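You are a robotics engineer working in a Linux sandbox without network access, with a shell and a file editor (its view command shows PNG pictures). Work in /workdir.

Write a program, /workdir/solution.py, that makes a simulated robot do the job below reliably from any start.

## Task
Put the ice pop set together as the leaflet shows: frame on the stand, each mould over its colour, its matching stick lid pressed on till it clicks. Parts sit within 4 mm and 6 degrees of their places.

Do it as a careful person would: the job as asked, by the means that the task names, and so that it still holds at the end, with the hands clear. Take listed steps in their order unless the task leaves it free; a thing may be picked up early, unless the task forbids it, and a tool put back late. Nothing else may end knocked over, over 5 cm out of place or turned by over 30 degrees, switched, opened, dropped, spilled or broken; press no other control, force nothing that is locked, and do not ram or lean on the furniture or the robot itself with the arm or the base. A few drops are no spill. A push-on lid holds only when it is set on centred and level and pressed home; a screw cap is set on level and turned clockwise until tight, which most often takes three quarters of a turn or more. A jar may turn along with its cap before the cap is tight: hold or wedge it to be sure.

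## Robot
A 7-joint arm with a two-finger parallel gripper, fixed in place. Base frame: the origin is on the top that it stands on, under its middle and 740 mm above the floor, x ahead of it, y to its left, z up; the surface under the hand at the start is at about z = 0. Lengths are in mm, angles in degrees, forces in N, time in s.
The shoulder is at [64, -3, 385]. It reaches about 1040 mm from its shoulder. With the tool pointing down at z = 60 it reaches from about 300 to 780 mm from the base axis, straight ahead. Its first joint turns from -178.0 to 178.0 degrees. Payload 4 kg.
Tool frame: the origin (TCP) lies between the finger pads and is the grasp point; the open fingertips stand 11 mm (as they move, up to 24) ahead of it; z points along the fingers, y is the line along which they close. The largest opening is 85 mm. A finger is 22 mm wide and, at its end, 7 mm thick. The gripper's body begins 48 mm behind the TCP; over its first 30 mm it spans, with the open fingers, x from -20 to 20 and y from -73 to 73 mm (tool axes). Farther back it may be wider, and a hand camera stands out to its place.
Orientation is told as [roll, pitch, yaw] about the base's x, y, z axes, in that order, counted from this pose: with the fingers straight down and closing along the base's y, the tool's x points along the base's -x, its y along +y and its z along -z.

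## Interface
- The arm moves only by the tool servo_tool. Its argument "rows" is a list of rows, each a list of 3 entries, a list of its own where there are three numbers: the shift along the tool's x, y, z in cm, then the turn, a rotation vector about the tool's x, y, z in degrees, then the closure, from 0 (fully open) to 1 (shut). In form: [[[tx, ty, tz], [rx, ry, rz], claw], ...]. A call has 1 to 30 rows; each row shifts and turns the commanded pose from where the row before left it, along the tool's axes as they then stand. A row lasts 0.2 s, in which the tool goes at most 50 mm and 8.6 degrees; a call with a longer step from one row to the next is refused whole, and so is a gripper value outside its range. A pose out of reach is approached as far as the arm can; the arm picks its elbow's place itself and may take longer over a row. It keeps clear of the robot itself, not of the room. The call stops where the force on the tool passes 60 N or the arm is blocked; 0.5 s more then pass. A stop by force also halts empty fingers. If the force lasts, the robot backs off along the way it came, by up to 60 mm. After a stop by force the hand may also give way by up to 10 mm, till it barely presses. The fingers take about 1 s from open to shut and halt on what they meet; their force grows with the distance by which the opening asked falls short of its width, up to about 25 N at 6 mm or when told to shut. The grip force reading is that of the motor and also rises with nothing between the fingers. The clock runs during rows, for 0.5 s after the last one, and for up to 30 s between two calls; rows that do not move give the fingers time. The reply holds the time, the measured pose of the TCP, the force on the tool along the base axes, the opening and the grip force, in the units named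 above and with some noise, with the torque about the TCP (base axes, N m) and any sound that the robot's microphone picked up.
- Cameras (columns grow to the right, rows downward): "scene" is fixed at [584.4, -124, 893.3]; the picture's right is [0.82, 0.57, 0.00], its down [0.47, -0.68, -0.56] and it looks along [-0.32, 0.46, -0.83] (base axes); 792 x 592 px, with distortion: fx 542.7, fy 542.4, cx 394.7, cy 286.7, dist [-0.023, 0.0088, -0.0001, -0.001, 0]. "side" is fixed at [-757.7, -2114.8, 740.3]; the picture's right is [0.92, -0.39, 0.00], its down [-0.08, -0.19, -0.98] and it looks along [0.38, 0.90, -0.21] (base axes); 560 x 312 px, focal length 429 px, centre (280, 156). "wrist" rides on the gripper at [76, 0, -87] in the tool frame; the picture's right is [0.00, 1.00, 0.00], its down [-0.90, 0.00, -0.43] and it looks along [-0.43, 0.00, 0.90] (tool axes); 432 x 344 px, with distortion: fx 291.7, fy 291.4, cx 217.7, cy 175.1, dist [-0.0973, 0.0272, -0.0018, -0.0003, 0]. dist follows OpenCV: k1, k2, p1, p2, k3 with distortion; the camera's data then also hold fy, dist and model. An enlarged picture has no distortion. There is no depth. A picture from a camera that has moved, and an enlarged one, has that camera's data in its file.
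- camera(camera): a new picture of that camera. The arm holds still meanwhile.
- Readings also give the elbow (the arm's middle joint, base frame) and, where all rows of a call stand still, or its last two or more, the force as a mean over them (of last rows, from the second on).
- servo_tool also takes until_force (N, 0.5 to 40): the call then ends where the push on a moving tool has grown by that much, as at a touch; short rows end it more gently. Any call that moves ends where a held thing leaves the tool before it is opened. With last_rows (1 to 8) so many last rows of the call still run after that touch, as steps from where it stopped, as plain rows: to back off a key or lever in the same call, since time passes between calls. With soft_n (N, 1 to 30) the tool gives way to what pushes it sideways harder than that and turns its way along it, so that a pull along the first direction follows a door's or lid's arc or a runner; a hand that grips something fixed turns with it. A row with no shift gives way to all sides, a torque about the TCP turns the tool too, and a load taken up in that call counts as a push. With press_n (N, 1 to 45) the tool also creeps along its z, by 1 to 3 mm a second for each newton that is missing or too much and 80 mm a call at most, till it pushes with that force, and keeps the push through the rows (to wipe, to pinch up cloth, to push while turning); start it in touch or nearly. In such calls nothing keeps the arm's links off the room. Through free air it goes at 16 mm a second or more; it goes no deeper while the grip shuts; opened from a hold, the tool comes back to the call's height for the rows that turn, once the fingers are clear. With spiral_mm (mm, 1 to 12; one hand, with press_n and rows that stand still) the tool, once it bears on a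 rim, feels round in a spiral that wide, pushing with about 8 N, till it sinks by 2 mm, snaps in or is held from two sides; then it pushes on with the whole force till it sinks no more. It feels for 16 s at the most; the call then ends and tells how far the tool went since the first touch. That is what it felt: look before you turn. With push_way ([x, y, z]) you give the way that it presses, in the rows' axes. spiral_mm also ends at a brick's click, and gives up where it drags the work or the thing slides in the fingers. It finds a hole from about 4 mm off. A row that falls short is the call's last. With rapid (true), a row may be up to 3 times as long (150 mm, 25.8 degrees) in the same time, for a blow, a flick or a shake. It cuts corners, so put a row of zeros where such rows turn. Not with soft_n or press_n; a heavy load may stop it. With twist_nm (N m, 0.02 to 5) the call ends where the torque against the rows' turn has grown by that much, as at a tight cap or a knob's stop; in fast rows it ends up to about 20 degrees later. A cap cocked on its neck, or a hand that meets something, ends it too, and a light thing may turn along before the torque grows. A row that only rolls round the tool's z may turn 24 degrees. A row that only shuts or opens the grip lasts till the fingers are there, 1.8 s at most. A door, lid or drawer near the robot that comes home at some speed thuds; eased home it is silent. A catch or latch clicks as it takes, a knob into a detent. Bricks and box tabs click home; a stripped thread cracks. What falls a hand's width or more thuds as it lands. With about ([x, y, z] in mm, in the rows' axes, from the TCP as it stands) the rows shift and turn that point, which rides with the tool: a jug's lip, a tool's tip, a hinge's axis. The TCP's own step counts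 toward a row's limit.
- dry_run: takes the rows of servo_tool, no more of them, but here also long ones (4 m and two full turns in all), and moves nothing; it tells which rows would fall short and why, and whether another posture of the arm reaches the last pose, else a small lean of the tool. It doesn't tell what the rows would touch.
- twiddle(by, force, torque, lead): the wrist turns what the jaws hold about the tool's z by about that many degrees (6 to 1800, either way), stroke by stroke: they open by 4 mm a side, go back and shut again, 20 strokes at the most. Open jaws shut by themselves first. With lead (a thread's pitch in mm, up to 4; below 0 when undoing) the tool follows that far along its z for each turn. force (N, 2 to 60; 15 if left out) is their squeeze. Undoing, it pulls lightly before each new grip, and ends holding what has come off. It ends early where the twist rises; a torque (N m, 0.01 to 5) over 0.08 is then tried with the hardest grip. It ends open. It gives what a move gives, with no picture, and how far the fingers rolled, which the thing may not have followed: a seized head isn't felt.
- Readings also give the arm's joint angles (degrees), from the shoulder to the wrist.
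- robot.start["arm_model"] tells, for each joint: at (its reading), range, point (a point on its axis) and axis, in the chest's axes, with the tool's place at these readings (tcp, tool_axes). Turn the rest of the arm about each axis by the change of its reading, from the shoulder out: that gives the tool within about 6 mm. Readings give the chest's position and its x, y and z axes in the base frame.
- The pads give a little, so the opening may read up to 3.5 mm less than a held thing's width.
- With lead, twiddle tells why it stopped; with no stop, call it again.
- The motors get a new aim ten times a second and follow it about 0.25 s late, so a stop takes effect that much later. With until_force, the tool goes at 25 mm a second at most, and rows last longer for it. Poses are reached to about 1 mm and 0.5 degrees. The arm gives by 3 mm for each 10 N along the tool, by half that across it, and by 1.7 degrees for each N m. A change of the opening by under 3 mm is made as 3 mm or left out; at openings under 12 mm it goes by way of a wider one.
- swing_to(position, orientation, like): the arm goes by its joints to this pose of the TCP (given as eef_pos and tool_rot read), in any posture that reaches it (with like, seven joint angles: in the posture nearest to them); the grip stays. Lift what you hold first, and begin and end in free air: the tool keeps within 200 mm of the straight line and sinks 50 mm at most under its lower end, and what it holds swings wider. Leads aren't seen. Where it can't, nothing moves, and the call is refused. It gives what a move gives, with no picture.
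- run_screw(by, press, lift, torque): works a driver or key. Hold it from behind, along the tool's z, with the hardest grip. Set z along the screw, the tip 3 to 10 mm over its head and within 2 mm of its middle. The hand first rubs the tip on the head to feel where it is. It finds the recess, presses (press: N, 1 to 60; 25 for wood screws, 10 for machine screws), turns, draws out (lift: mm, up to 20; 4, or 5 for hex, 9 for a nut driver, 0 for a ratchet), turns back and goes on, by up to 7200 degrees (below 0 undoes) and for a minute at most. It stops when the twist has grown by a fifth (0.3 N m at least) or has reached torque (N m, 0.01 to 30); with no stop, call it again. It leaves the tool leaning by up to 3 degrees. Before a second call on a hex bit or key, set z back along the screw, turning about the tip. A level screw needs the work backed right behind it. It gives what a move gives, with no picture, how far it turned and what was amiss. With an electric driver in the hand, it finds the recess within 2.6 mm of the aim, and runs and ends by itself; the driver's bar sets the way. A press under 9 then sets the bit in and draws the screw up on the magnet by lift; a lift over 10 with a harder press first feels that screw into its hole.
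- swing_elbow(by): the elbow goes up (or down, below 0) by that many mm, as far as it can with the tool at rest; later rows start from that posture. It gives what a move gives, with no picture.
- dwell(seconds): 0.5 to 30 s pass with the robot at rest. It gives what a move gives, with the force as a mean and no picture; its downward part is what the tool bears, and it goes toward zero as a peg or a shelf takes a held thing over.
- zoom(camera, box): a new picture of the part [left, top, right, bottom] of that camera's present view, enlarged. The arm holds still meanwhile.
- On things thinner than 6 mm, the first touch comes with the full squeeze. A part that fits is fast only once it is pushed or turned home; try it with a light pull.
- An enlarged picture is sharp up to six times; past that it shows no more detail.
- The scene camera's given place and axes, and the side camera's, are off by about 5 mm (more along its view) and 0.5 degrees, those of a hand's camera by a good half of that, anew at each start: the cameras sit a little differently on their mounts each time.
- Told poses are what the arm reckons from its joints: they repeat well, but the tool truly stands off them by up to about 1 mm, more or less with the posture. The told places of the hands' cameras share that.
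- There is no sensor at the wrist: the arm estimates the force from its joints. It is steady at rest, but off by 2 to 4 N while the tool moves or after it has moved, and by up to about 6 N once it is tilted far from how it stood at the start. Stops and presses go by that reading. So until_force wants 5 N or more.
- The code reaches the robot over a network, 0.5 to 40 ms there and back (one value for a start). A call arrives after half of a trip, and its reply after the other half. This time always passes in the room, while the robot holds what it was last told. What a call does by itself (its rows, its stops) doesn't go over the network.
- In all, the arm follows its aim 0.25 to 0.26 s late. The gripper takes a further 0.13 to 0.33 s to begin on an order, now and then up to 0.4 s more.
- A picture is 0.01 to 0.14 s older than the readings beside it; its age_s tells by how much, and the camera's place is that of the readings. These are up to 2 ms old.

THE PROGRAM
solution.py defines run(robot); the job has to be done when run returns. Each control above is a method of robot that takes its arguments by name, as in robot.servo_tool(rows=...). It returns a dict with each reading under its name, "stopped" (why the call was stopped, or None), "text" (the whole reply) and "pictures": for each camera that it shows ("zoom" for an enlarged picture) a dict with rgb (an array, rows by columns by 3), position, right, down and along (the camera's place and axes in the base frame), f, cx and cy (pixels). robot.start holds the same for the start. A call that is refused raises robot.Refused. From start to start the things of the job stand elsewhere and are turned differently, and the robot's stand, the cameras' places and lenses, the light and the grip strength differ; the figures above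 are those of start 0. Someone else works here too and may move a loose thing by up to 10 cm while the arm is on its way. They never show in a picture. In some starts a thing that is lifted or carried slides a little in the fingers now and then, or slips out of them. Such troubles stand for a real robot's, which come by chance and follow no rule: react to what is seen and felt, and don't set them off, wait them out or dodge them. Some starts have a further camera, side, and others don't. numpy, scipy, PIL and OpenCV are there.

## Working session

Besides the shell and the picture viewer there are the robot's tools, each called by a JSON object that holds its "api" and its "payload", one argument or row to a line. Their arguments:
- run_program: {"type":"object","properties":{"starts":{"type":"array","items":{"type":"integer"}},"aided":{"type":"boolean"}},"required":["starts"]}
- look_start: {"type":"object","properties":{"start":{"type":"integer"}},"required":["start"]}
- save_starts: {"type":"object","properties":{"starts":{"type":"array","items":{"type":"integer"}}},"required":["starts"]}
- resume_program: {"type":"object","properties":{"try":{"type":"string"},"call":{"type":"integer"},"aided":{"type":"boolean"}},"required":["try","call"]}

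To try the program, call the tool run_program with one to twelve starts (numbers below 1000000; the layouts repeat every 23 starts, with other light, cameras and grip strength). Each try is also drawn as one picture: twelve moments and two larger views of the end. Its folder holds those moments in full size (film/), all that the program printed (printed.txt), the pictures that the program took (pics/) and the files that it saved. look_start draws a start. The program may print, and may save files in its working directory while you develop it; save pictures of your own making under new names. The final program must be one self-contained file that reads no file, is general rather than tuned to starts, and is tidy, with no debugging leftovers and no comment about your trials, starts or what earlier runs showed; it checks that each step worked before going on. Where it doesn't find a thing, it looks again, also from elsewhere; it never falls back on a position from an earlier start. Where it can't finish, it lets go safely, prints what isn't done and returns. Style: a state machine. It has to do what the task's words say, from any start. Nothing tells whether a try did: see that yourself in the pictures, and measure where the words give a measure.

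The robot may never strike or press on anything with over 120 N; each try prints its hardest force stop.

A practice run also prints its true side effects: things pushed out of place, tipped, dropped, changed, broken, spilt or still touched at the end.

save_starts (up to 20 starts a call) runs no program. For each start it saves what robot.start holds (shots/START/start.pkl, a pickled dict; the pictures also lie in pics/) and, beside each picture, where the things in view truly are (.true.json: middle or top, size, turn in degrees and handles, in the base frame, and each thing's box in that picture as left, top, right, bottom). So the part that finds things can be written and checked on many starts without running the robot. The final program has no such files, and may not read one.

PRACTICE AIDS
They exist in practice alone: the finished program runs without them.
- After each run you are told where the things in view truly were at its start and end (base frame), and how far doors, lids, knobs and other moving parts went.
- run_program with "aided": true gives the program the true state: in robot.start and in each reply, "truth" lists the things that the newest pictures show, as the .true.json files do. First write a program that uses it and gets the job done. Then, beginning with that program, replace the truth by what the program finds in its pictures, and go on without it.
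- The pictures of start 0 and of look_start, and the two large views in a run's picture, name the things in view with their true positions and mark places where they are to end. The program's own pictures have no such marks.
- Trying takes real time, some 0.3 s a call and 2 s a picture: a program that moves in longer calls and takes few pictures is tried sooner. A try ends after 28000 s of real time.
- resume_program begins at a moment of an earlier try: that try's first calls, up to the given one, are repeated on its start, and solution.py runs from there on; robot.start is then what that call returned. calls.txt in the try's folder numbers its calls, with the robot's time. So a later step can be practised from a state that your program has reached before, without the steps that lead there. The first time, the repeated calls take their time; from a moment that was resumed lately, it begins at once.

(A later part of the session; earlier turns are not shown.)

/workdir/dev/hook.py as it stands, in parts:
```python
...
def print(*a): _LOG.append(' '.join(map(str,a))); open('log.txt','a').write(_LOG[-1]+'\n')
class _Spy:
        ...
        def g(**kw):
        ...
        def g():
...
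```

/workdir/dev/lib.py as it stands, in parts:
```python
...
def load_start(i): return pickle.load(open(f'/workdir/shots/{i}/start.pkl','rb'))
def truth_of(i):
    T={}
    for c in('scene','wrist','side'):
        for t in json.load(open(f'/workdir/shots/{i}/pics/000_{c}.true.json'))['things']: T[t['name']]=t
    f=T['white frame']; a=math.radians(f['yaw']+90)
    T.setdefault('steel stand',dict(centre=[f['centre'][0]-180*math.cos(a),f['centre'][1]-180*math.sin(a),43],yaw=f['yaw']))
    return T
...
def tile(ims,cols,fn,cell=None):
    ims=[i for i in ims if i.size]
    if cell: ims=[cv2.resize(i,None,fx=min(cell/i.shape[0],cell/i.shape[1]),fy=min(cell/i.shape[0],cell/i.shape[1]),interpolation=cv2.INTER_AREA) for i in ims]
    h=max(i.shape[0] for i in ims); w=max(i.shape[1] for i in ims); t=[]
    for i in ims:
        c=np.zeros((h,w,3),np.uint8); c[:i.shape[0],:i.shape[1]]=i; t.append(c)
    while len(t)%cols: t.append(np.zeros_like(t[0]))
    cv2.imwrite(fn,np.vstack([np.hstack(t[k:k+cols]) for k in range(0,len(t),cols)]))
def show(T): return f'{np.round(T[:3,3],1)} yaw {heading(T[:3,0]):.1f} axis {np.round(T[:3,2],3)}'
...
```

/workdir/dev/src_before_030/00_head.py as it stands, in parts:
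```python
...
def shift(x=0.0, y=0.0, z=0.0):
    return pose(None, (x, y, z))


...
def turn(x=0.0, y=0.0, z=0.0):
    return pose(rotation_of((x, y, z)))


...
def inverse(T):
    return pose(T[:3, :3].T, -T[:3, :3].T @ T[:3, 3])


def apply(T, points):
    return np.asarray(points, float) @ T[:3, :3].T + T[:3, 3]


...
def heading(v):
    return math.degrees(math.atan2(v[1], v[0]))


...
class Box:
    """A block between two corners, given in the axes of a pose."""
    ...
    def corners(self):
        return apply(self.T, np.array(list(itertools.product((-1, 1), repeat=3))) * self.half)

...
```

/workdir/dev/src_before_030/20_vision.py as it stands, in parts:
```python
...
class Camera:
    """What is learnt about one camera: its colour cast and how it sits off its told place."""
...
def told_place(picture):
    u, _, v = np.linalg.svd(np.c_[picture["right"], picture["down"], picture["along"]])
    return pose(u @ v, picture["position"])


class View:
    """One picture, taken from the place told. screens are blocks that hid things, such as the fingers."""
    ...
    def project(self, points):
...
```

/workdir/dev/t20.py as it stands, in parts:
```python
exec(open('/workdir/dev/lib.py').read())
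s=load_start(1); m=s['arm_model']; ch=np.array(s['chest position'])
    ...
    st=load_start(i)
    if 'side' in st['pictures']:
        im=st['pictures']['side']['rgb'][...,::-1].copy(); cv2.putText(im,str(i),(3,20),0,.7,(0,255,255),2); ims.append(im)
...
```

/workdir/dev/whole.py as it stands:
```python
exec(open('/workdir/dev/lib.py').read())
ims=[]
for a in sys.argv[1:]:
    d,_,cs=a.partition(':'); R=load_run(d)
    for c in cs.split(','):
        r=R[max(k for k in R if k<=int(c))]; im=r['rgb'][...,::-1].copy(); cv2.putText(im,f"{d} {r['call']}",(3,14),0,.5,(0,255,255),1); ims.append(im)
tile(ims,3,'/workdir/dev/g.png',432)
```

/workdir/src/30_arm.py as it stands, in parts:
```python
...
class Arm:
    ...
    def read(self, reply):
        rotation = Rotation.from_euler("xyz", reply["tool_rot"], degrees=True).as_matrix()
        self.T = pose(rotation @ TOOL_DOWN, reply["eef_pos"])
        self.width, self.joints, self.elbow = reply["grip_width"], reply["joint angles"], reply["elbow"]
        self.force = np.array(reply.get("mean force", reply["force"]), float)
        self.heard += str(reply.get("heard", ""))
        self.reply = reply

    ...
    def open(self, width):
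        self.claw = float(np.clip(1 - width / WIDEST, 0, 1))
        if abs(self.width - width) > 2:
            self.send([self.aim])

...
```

View /workdir/dev/g.png

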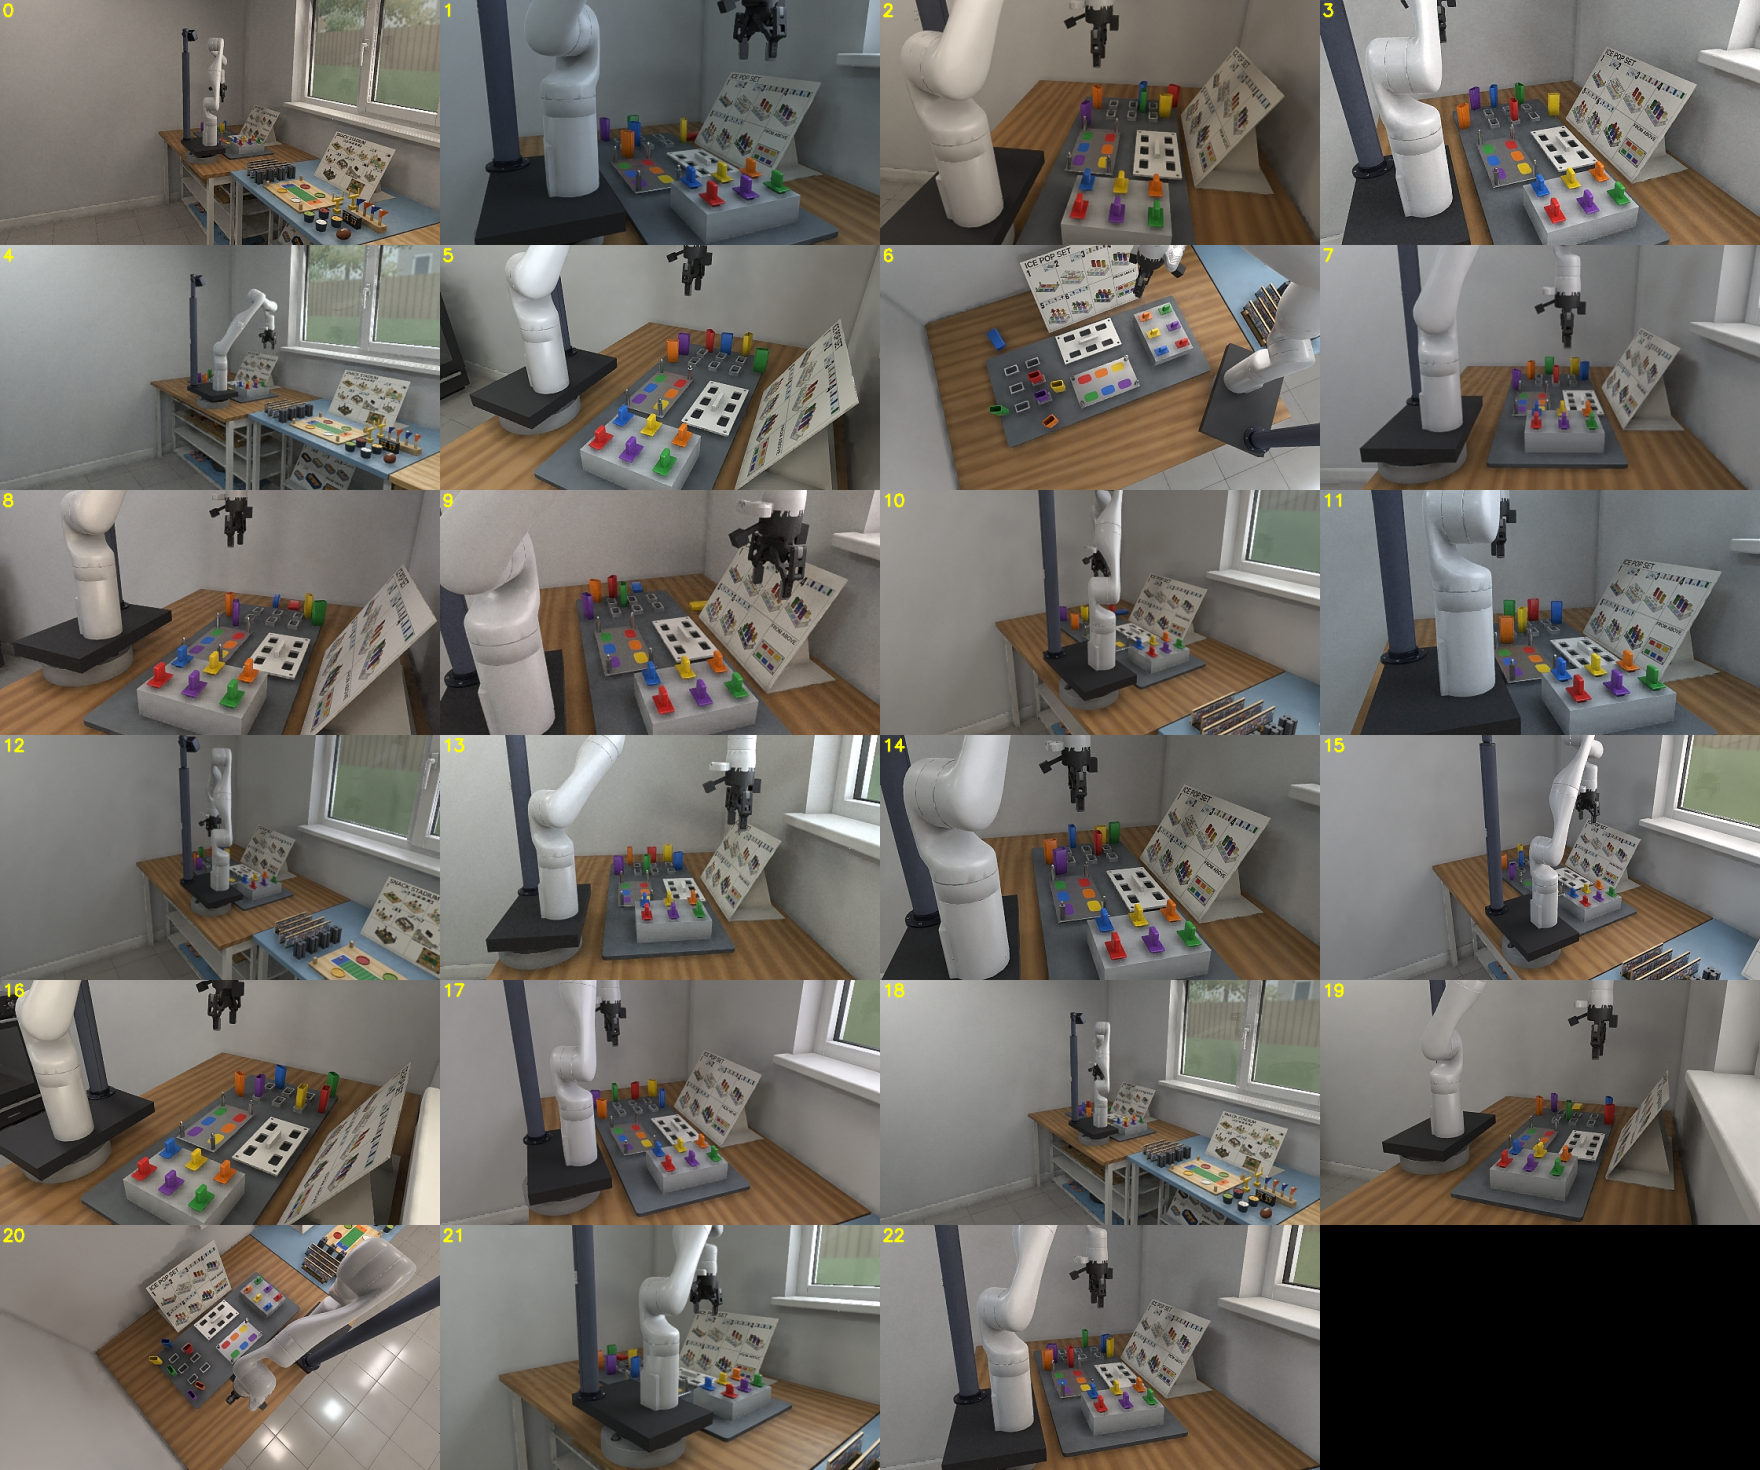

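View /workdir/dev/h.png

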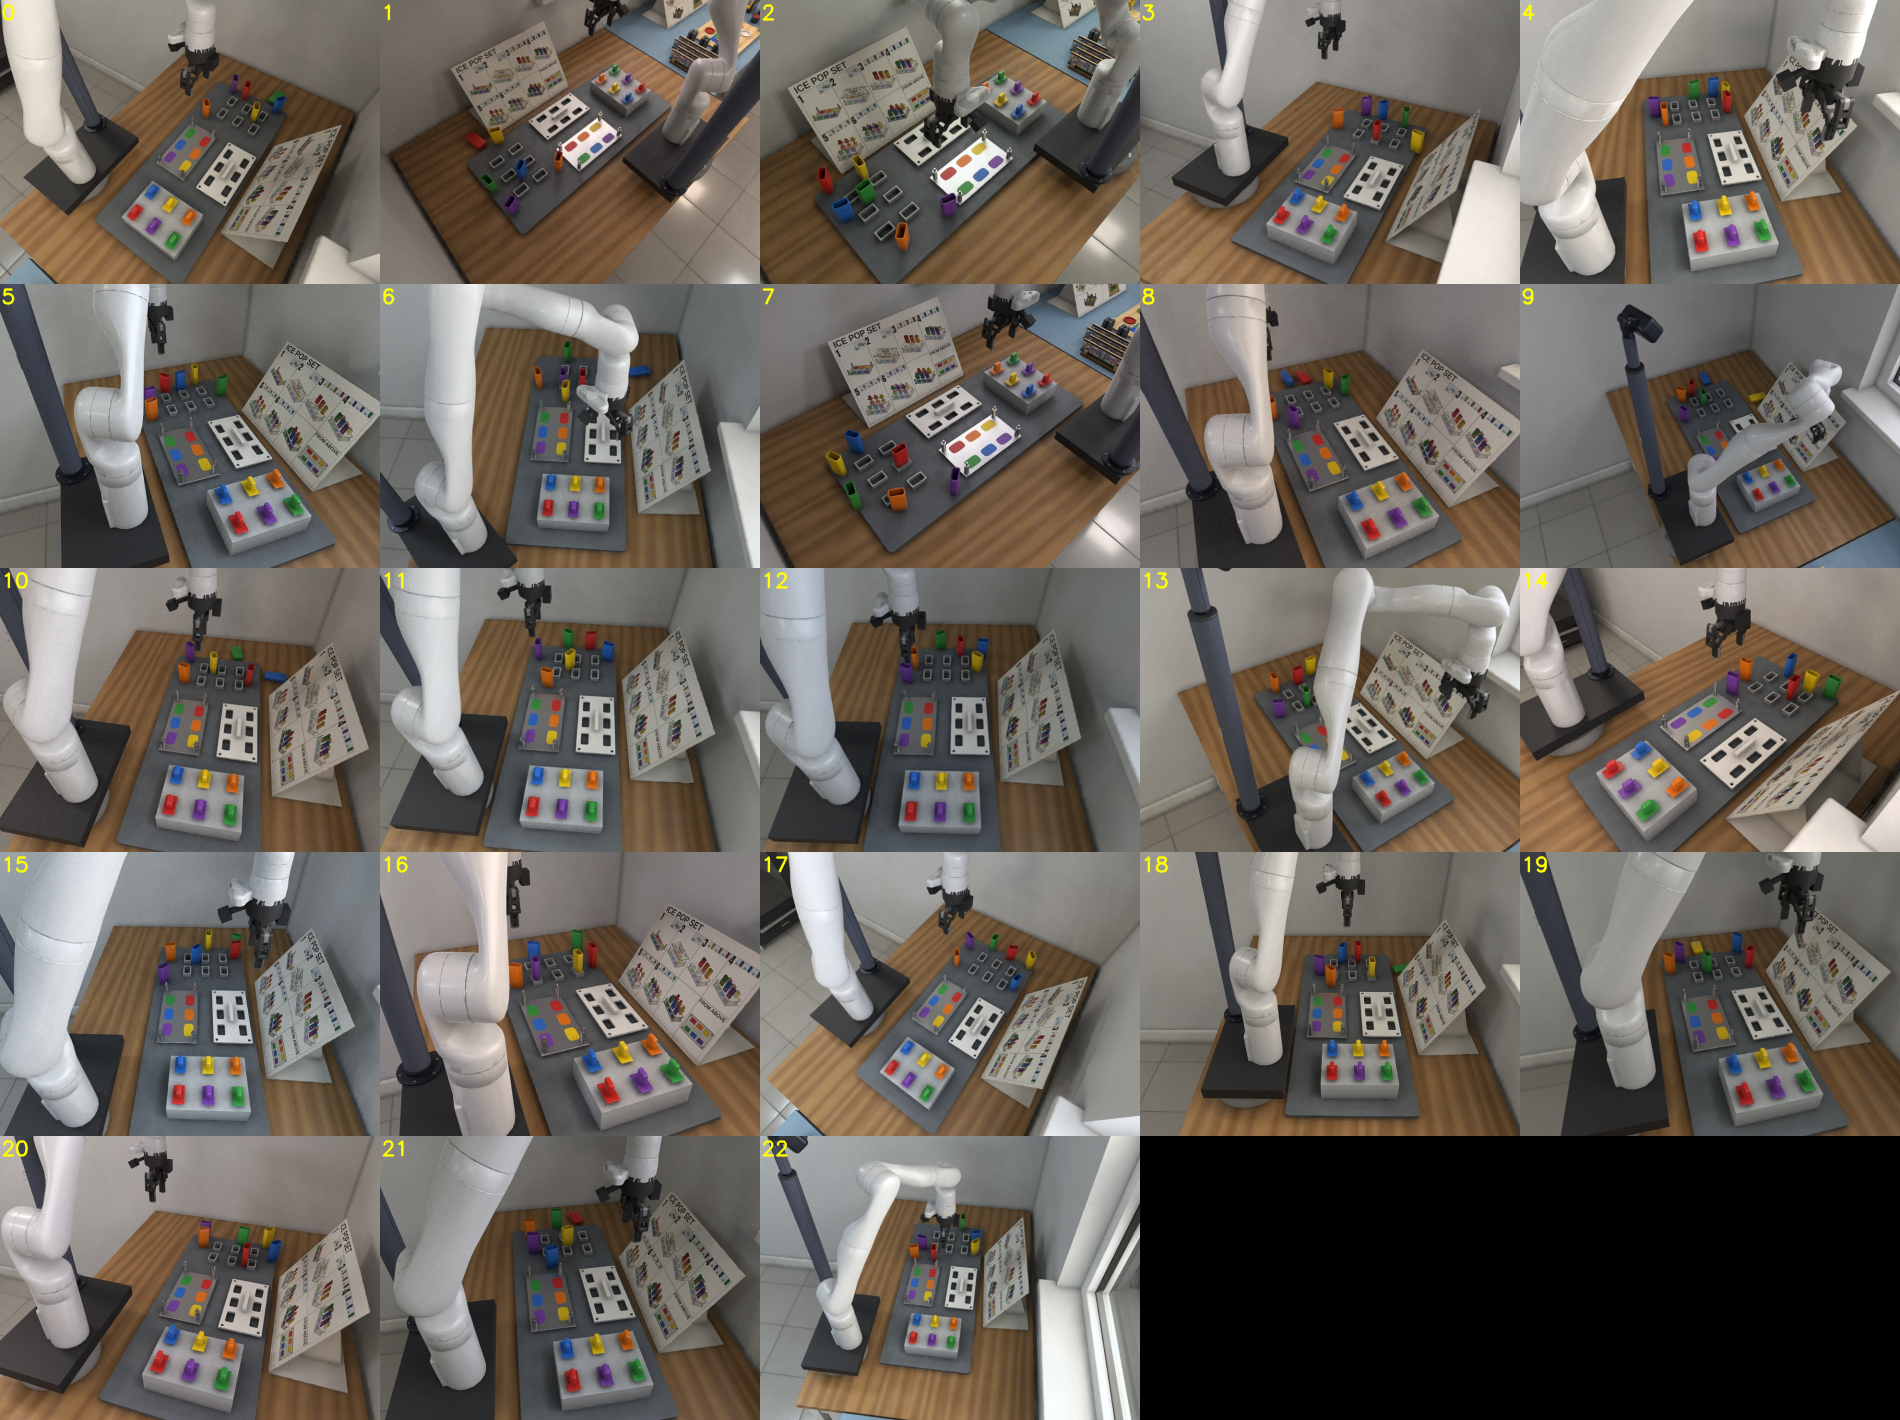

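```bash
cd /workdir; sed -n 1,60p src/20_vision.py; cat > dev/t21.py <<'E'
exec(open('/workdir/dev/lib.py').read())
ims=[]
for i in (0,1,6,7,10,15,17,22):
    st=load_start(i); tr=truth_of(i); s=tr['steel stand']; f=tr['white frame']
    d=np.subtract(f['centre'],s['centre']); B=shift(*s['centre'][:2])@turn(z=heading(d))@shift(x=75)
    p=st['pictures']['scene']; v=View(p,Camera(),told_place(p),[])
    X,Y=np.meshgrid(np.arange(-500,600,2.5),np.arange(900,-800,-2.5))
    u=v.project(apply(B,np.stack([X,Y,0*X],-1).reshape(-1,3))).reshape(*X.shape,2).astype(np.float32)
    im=cv2.remap(p['rgb'][...,::-1].copy(),u[...,0],u[...,1],cv2.INTER_LINEAR)
    for x in range(-400,600,100): cv2.line(im,(int((x+500)/2.5),0),(int((x+500)/2.5),999),(0,255,255) if x else (0,0,255),1)
    for y in range(-700,900,100): cv2.line(im,(0,int((900-y)/2.5)),(999,int((900-y)/2.5)),(0,255,255) if y else (0,0,255),1)
    cv2.putText(im,str(i),(3,30),0,1,(255,255,255),2); ims.append(im); print(i,show(B))
tile(ims,4,'/workdir/dev/g.png')
E
python dev/t21.py
```

```text
# -------------------------------------------------------------------------------------- vision

# colour: lowest and highest hue, least saturation
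COLOURS = {"red": (-16, 11, 0.42), "orange": (13, 35, 0.42), "yellow": (38, 66, 0.36),
           "green": (90, 160, 0.27), "blue": (203, 240, 0.38), "purple": (252, 305, 0.27)}


def white_balance(rgb):
    """Gains that make the picture's nearly grey things grey."""
    pixels = cv2.blur(rgb.astype(np.float32), (5, 5))[::3, ::3].reshape(-1, 3)
    gain = np.ones(3, np.float32)
    for limit in (0.28, 0.18, 0.1):
        tinted = pixels * gain
        top = tinted.max(axis=1)
        grey = pixels[(top - tinted.min(axis=1) < limit * top) & (top > 50) & (top < 235)]
        if len(grey) > 200:
            gain = 1 / np.median(grey / grey.mean(axis=1, keepdims=True), axis=0)
    return gain


class Camera:
    """What is learnt about one camera: its colour cast and how it sits off its told place."""

    def __init__(self):
        self.mount = np.eye(4)
        self.gains = []


def told_place(picture):
    u, _, v = np.linalg.svd(np.c_[picture["right"], picture["down"], picture["along"]])
    return pose(u @ v, picture["position"])


class View:
    """One picture, taken from the place told. screens are blocks that hid things, such as the fingers."""

    def __init__(self, picture, camera, told, screens=()):
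        camera.gains.append(white_balance(picture["rgb"]))
        self.camera, self.told, self.screens = camera, told, list(screens)
        self.rgb = picture["rgb"].astype(np.float32) * np.mean(camera.gains, axis=0).astype(np.float32)
        self.size = np.array(self.rgb.shape[1::-1])
        self.focal = np.array([picture["f"], picture.get("fy", picture["f"])])
        self.middle = np.array([picture["cx"], picture["cy"]]) - 0.5
        self.dist = np.asarray(picture.get("dist", np.zeros(5)), float)
        self.masks = self.colour_masks()

    def colour_masks(self):
        hue, saturation, value = cv2.split(cv2.cvtColor(cv2.GaussianBlur(self.rgb, (0, 0), 0.8), cv2.COLOR_RGB2HSV))
        hue = np.where(hue > 330, hue - 360, hue)
        vivid = saturation * value > 13
        masks = {colour: vivid & (hue >= low) & (hue <= high) & (saturation > least)
                 for colour, (low, high, least) in COLOURS.items()}
        masks["orange"] &= saturation > np.minimum(0.72, 0.64 + 0.035 * (hue - 27))     # wood is paler
        return {colour: mask.astype(np.float32) for colour, mask in masks.items()}

    @property
    def T(self):
        return self.told @ self.camera.mount

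    @property
0 [350. 320.   0.] yaw 0.0 axis [0. 0. 1.]
1 [350. 220.   0.] yaw 0.0 axis [0. 0. 1.]
6 [544.2 120.2   0. ] yaw -44.8 axis [0. 0. 1.]
7 [350. 370.   0.] yaw 0.0 axis [0. 0. 1.]
10 [350. 320.   0.] yaw 0.0 axis [0. 0. 1.]
15 [350. 370.   0.] yaw 0.0 axis [0. 0. 1.]
17 [350. 220.   0.] yaw 0.0 axis [0. 0. 1.]
22 [350. 370.   0.] yaw 0.0 axis [0. 0. 1.]
```

View /workdir/dev/g.png

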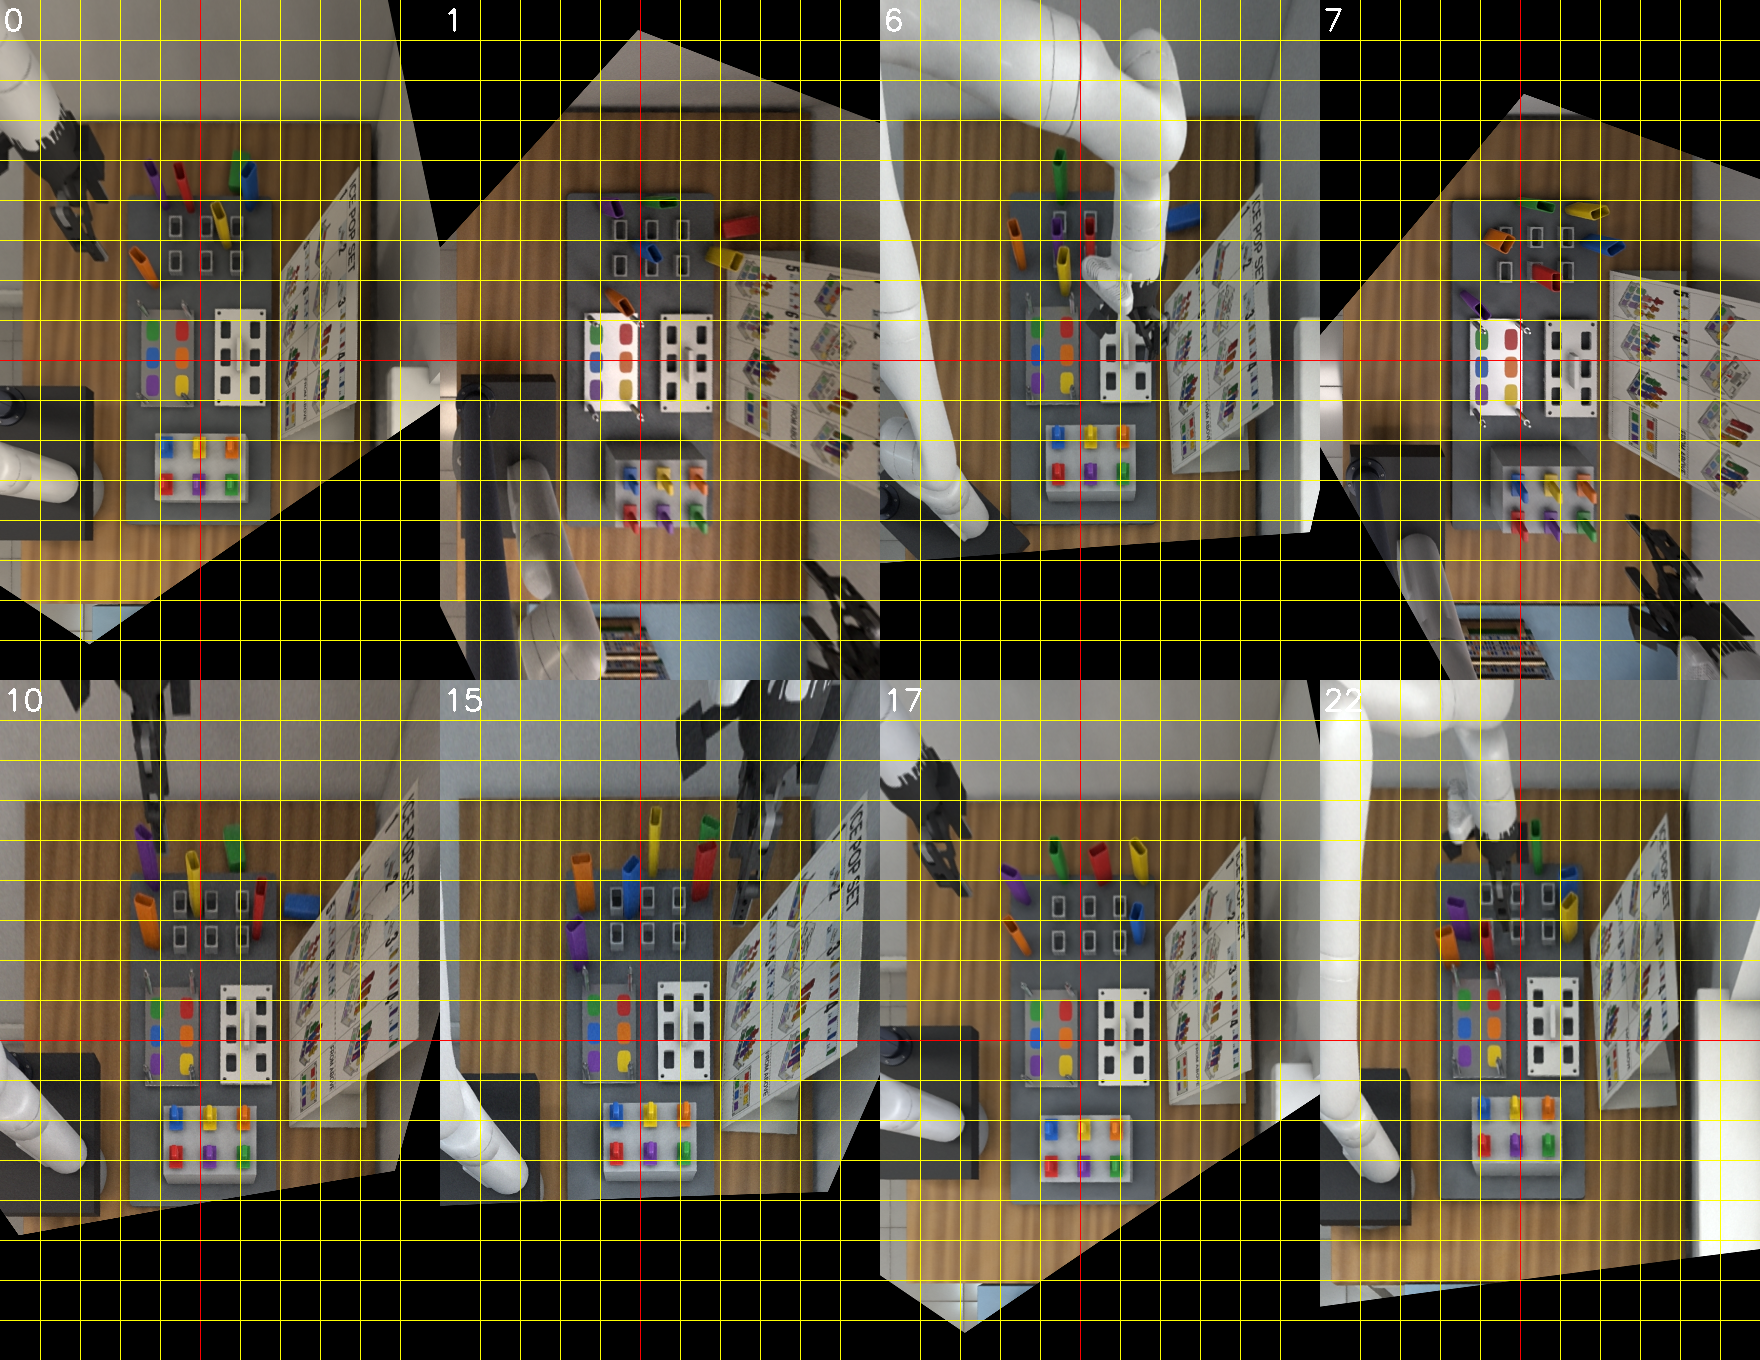

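```bash
cd /workdir; cat > dev/t22.py <<'E'
exec(open('/workdir/dev/lib.py').read())
ims=[]
WX,WY,SX,SZ0,SZ1,SY=map(float,sys.argv[1:7]); PX,PY=map(float,sys.argv[7:9])
def wire(im,v,box,c,sc):
    C=box.corners()
    for a in range(8):
        for b in (1,2,4):
            if not a&b:
                P=C[a]+np.linspace(0,1,150)[:,None]*(C[a|b]-C[a]); L=apply(inverse(v.T),P); ok=(L[:,2]>100)&(np.abs(L[:,:2]/L[:,2:]).max(1)<1)
                for q in v.project(P[ok]): cv2.circle(im,(int(q[0]*sc),int(q[1]*sc)),1,c,-1)
for i,c in ((22,'scene'),(9,'scene'),(3,'scene'),(0,'scene'),(13,'side'),(19,'side'),(21,'side'),(17,'side'),(20,'side')):
    st=load_start(i); tr=truth_of(i); s=tr['steel stand']; f=tr['white frame']
    d=np.subtract(f['centre'],s['centre']); B=shift(*s['centre'][:2])@turn(z=heading(d))@shift(x=75)
    p=st['pictures'][c]; v=View(p,Camera(),told_place(p),[]); sc=640/p['rgb'].shape[1]
    im=cv2.resize(p['rgb'][...,::-1].copy(),None,fx=sc,fy=sc)
    wire(im,v,Box((WX,WY,0),(WX,WY,900),B),(0,255,255),sc); wire(im,v,Box((WX,-900,0),(WX,WY,0),B),(0,255,255),sc); wire(im,v,Box((-500,WY,0),(WX,WY,0),B),(0,255,255),sc)
    wire(im,v,Box((SX,-1000,SZ0),(WX,SY,SZ1),B),(0,0,255),sc)
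    wire(im,v,Box((PX-30,PY-30,100),(PX+30,PY+30,900)),(0,255,0),sc)
    cv2.putText(im,str(i),(3,30),0,1,(255,255,255),2); ims.append(im)
tile(ims,3,'/workdir/dev/g.png')
E
python dev/t22.py 460 640 400 300 330 -70 -70 130
```

```text
(no output)
```

View /workdir/dev/g.png

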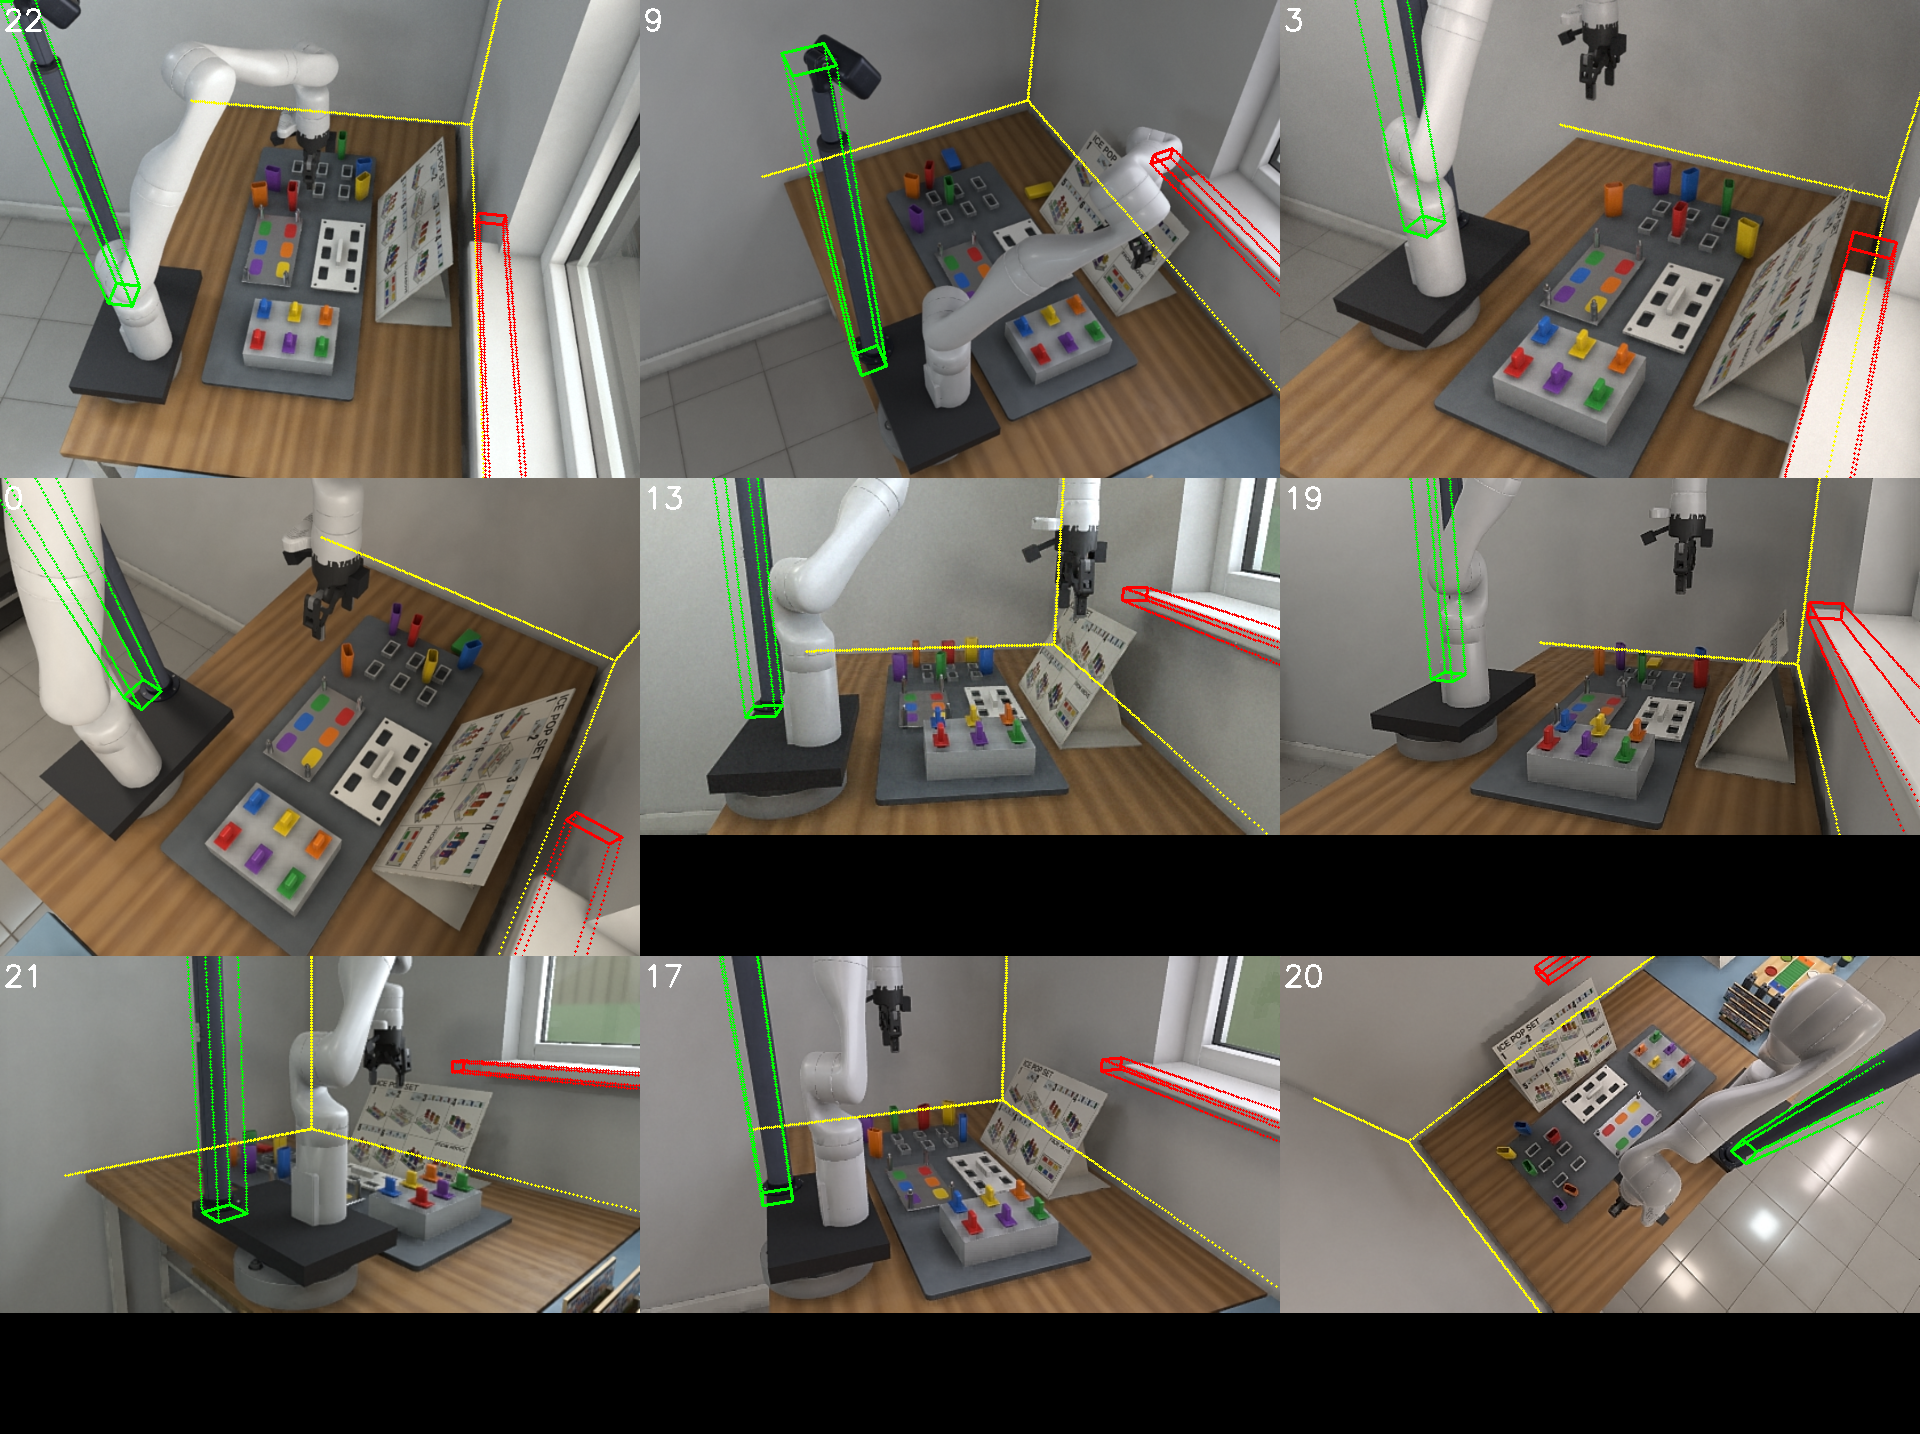

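```bash
cd /workdir; grep -E "twisted|SWING" runs/033_start1/log.txt | cut -c1-160; echo; grep -E "twisted|SWING" runs/033_start0/log.txt | cut -c1-160 | head -20; grep -n -A12 "^#4[67][0-9] " runs/033_start0/log.txt | cut -c1-200 | head -50; cat dev/t11.py; python dev/whole.py 033_start0:483,487,490,500,505,510,515,520,525
```

```text
      #726 ! twisted [-61.9, 94.7, -137.1, 130.5, -129.4, -88.2, 165.4] [243.0, -378.0, 355.1]
      #755 ! twisted [-62.2, 94.7, -136.9, 130.8, -129.3, -87.8, 165.5] [241.1, -379.0, 354.9]
      #824 ! twisted [117.5, -97.0, 38.0, 132.1, -132.2, -91.8, 163.0] [259.1, -368.1, 337.9]
      #876 ! twisted [107.0, -52.0, 68.6, 99.4, -131.8, -100.4, 106.9] [164.9, -310.8, 648.0]

      #667 ! twisted [-102.6, 101.8, -55.7, 134.9, -26.1, -0.5, 149.5] [-38.1, -401.0, 303.9]
      #720 ! twisted [-6.0, 81.6, -68.3, 85.9, 43.2, 45.6, 63.5] [471.9, -53.0, 452.0]
      #741 ! twisted [-102.0, 100.9, -55.1, 134.6, 63.2, -0.9, 59.9] [-34.0, -402.9, 309.8]
      #777 ! twisted [-65.4, 94.6, -91.4, 128.5, 50.3, 51.1, 27.5] [224.0, -387.0, 357.0]
      #792 ! twisted [40.4, 59.7, -80.5, 125.9, 65.7, 85.5, 1.2] [341.1, 225.1, 603.0]
      #797 ! twisted [-12.1, 75.4, -93.3, 121.2, 61.5, 70.7, 15.3] [454.2, -97.1, 497.0]
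      #823 ! twisted [-85.5, 59.1, -138.3, 122.4, 39.7, 85.7, 5.6] [71.1, -358.8, 605.1]
      #840 ! twisted [-2.2, 57.4, -87.1, 128.9, 64.8, 68.3, -51.8] [410.0, -25.0, 616.8]
      #865 ! twisted [39.7, 60.5, -81.5, 126.0, 65.9, 86.2, 1.0] [345.9, 224.0, 598.0]
      #870 ! twisted [-12.1, 76.6, -94.4, 121.3, 62.4, 72.0, 14.8] [455.9, -96.9, 489.1]
      #896 ! twisted [-86.0, 59.2, -138.3, 122.8, 39.7, 85.3, 5.7] [67.9, -360.0, 604.0]
      #913 ! twisted [-2.7, 57.5, -87.0, 128.8, 64.9, 67.9, -51.7] [410.1, -28.0, 616.1]
      #921 ! twisted [28.9, 65.9, -85.2, 123.4, 68.6, 93.3, 0.8] [399.1, 173.9, 563.2]
132:#463 526s cpu0 carry slid [ 0.  -0.  -0.3  0.  -0.1 -0. ] [239.1 254.1 166. ] y89.5 t0.2 ERR [ 0.1  1.1 -0. ] -0.5 tilt 0 0.89/0.33
133-      #464 ! stopped in row 15: the force on the tool changed by as much as was asked; the commanded pose now lies on the row's line, as far along as the tool got {'heard': 'snap'} [238.8, 253.0, 
134:#464 530s cpu0 lower left [ 0.1 -0.2  1.5] F [-2.5  1.6 -0.7]
135:#465 531s cpu0 press 1 calls snap left [ 0.2 -0.   1.6]
136:#468 533s cpu0 check [238.8 251.9  93.2] y89.1 t0.0 ERR [-0.2 -0.1 -0.8] -0.9 tilt 0 0.80/0.86
137:#469 533s cpu0 plan blue lid w12 lean0 open34 c20 final True [239. 321. 107.]
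138:#473 536s cpu0 approach [295.2  86.1  66. ] y89.7 t0.0 ERR [0.2 1.1 0. ] -0.3 tilt 0 0.90/1.00
139:#477 540s cpu0 take w11.9 bias [ 0.1  0.1  0.8  0.  -0.1  0. ] 0.92/0.37
140-carry: INJECTED drop of blue lid at row 9 of 12
141-      #487 gone {'purple lid'}
142-#487 552s cpu1 review stand [274.6 320.2  22.2  -0.   -0.  -90.2] true [275.0, 320.0, 43.0] frame [274.7 320.6  72.2] y90.0 t0.1 ERR [-0.3 -0.4  0.2] -0.0 tilt 0
143-#525 592s cpu2 choose purple lid lost 0.37/0.74 0.37/0.74
144-#563 634s cpu3 choose purple lid lost 0.29/1.00 0.31/1.00 0.49/0.93
145-#575 646s cpu1 choose blue lid [249.7 298.2 112. ] y90.7 t8.8 ERR [-0.3  1.2 -1. ] 0.7 tilt 8 0.25/0.79 0.18/0.76 0.18/0.88
146-#576 646s cpu0 plan blue lid w12 lean0 open34 c19 final True [239. 321. 107.]
147-#579 649s cpu0 approach [250.  297.8 112. ] y89.0 t8.8 ERR [-0.   0.8 -1. ] -1.0 tilt 8 0.81/0.83
148-#583 653s cpu0 take w11.9 bias [-0.3 -0.2  1.2  0.  -0.  -0. ] 0.76/0.25
149-#589 658s cpu0 carry slid [ 0.5  0.2 -0.9 -0.   0.   0.1] [239.7 321.7 166.3] y90.4 t0.3 ERR [-0.3  0.7  0.3] 0.4 tilt 0 0.84/0.32
150-#590 661s cpu0 lower left [1.  0.6 2.4] F [-1.1  0.4  2.5]
151-      #594 !  {'heard': 'snap'} [239.9, 321.2, 135.6] [-2.4, 0.1, 21.1] 11.9
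exec(open('/workdir/dev/lib.py').read())
np.set_printoptions(suppress=True,precision=2)
for a in sys.argv[1:]:
    d,c,n=a.split(':'); R=load_run(d); n=n.replace('_',' ')
    ks=[k for k in R if k<=int(c)][-3:]; vs=[revive(R[k]) for k in ks]; w,P=world_of(R[ks[-1]]); p=P[n]
    for q in w.parts: q.done=q.T is not None and (w.base(q) is None or w.base(q).T is not None) and q.T[2,2]>.99 and gap(nearest_twin(w.goal(q),q.T),q.T)[0]<5
    p.home=w.board@shift(-55,-235,80)
    any(w.recognise(p,vs,x) for x in(False,True))
    print(a,'in stand axes',(inverse(w.stand_pose)@p.T)[:3].round(2).tolist())
    t=time.time(); pl=Planner(w,p); picks=pl.picks([(0,0)]); sk=pl.picks(SKEWS)
    print(len(picks),len(sk),[(round(c),g.width,o) for c,g,T,o in picks[:10]])
    m=pl.next_move()
    if m is None: t1=time.time(); dr=pl.drag(); print('drag',dr and (show(dr[0]),dr[1][:3,3]-dr[0][:3,3]),time.time()-t1)
    print(m and (m.grip.width,m.cost,m.opening,m.target[:3,3],m.target[2,2]),time.time()-t)
```

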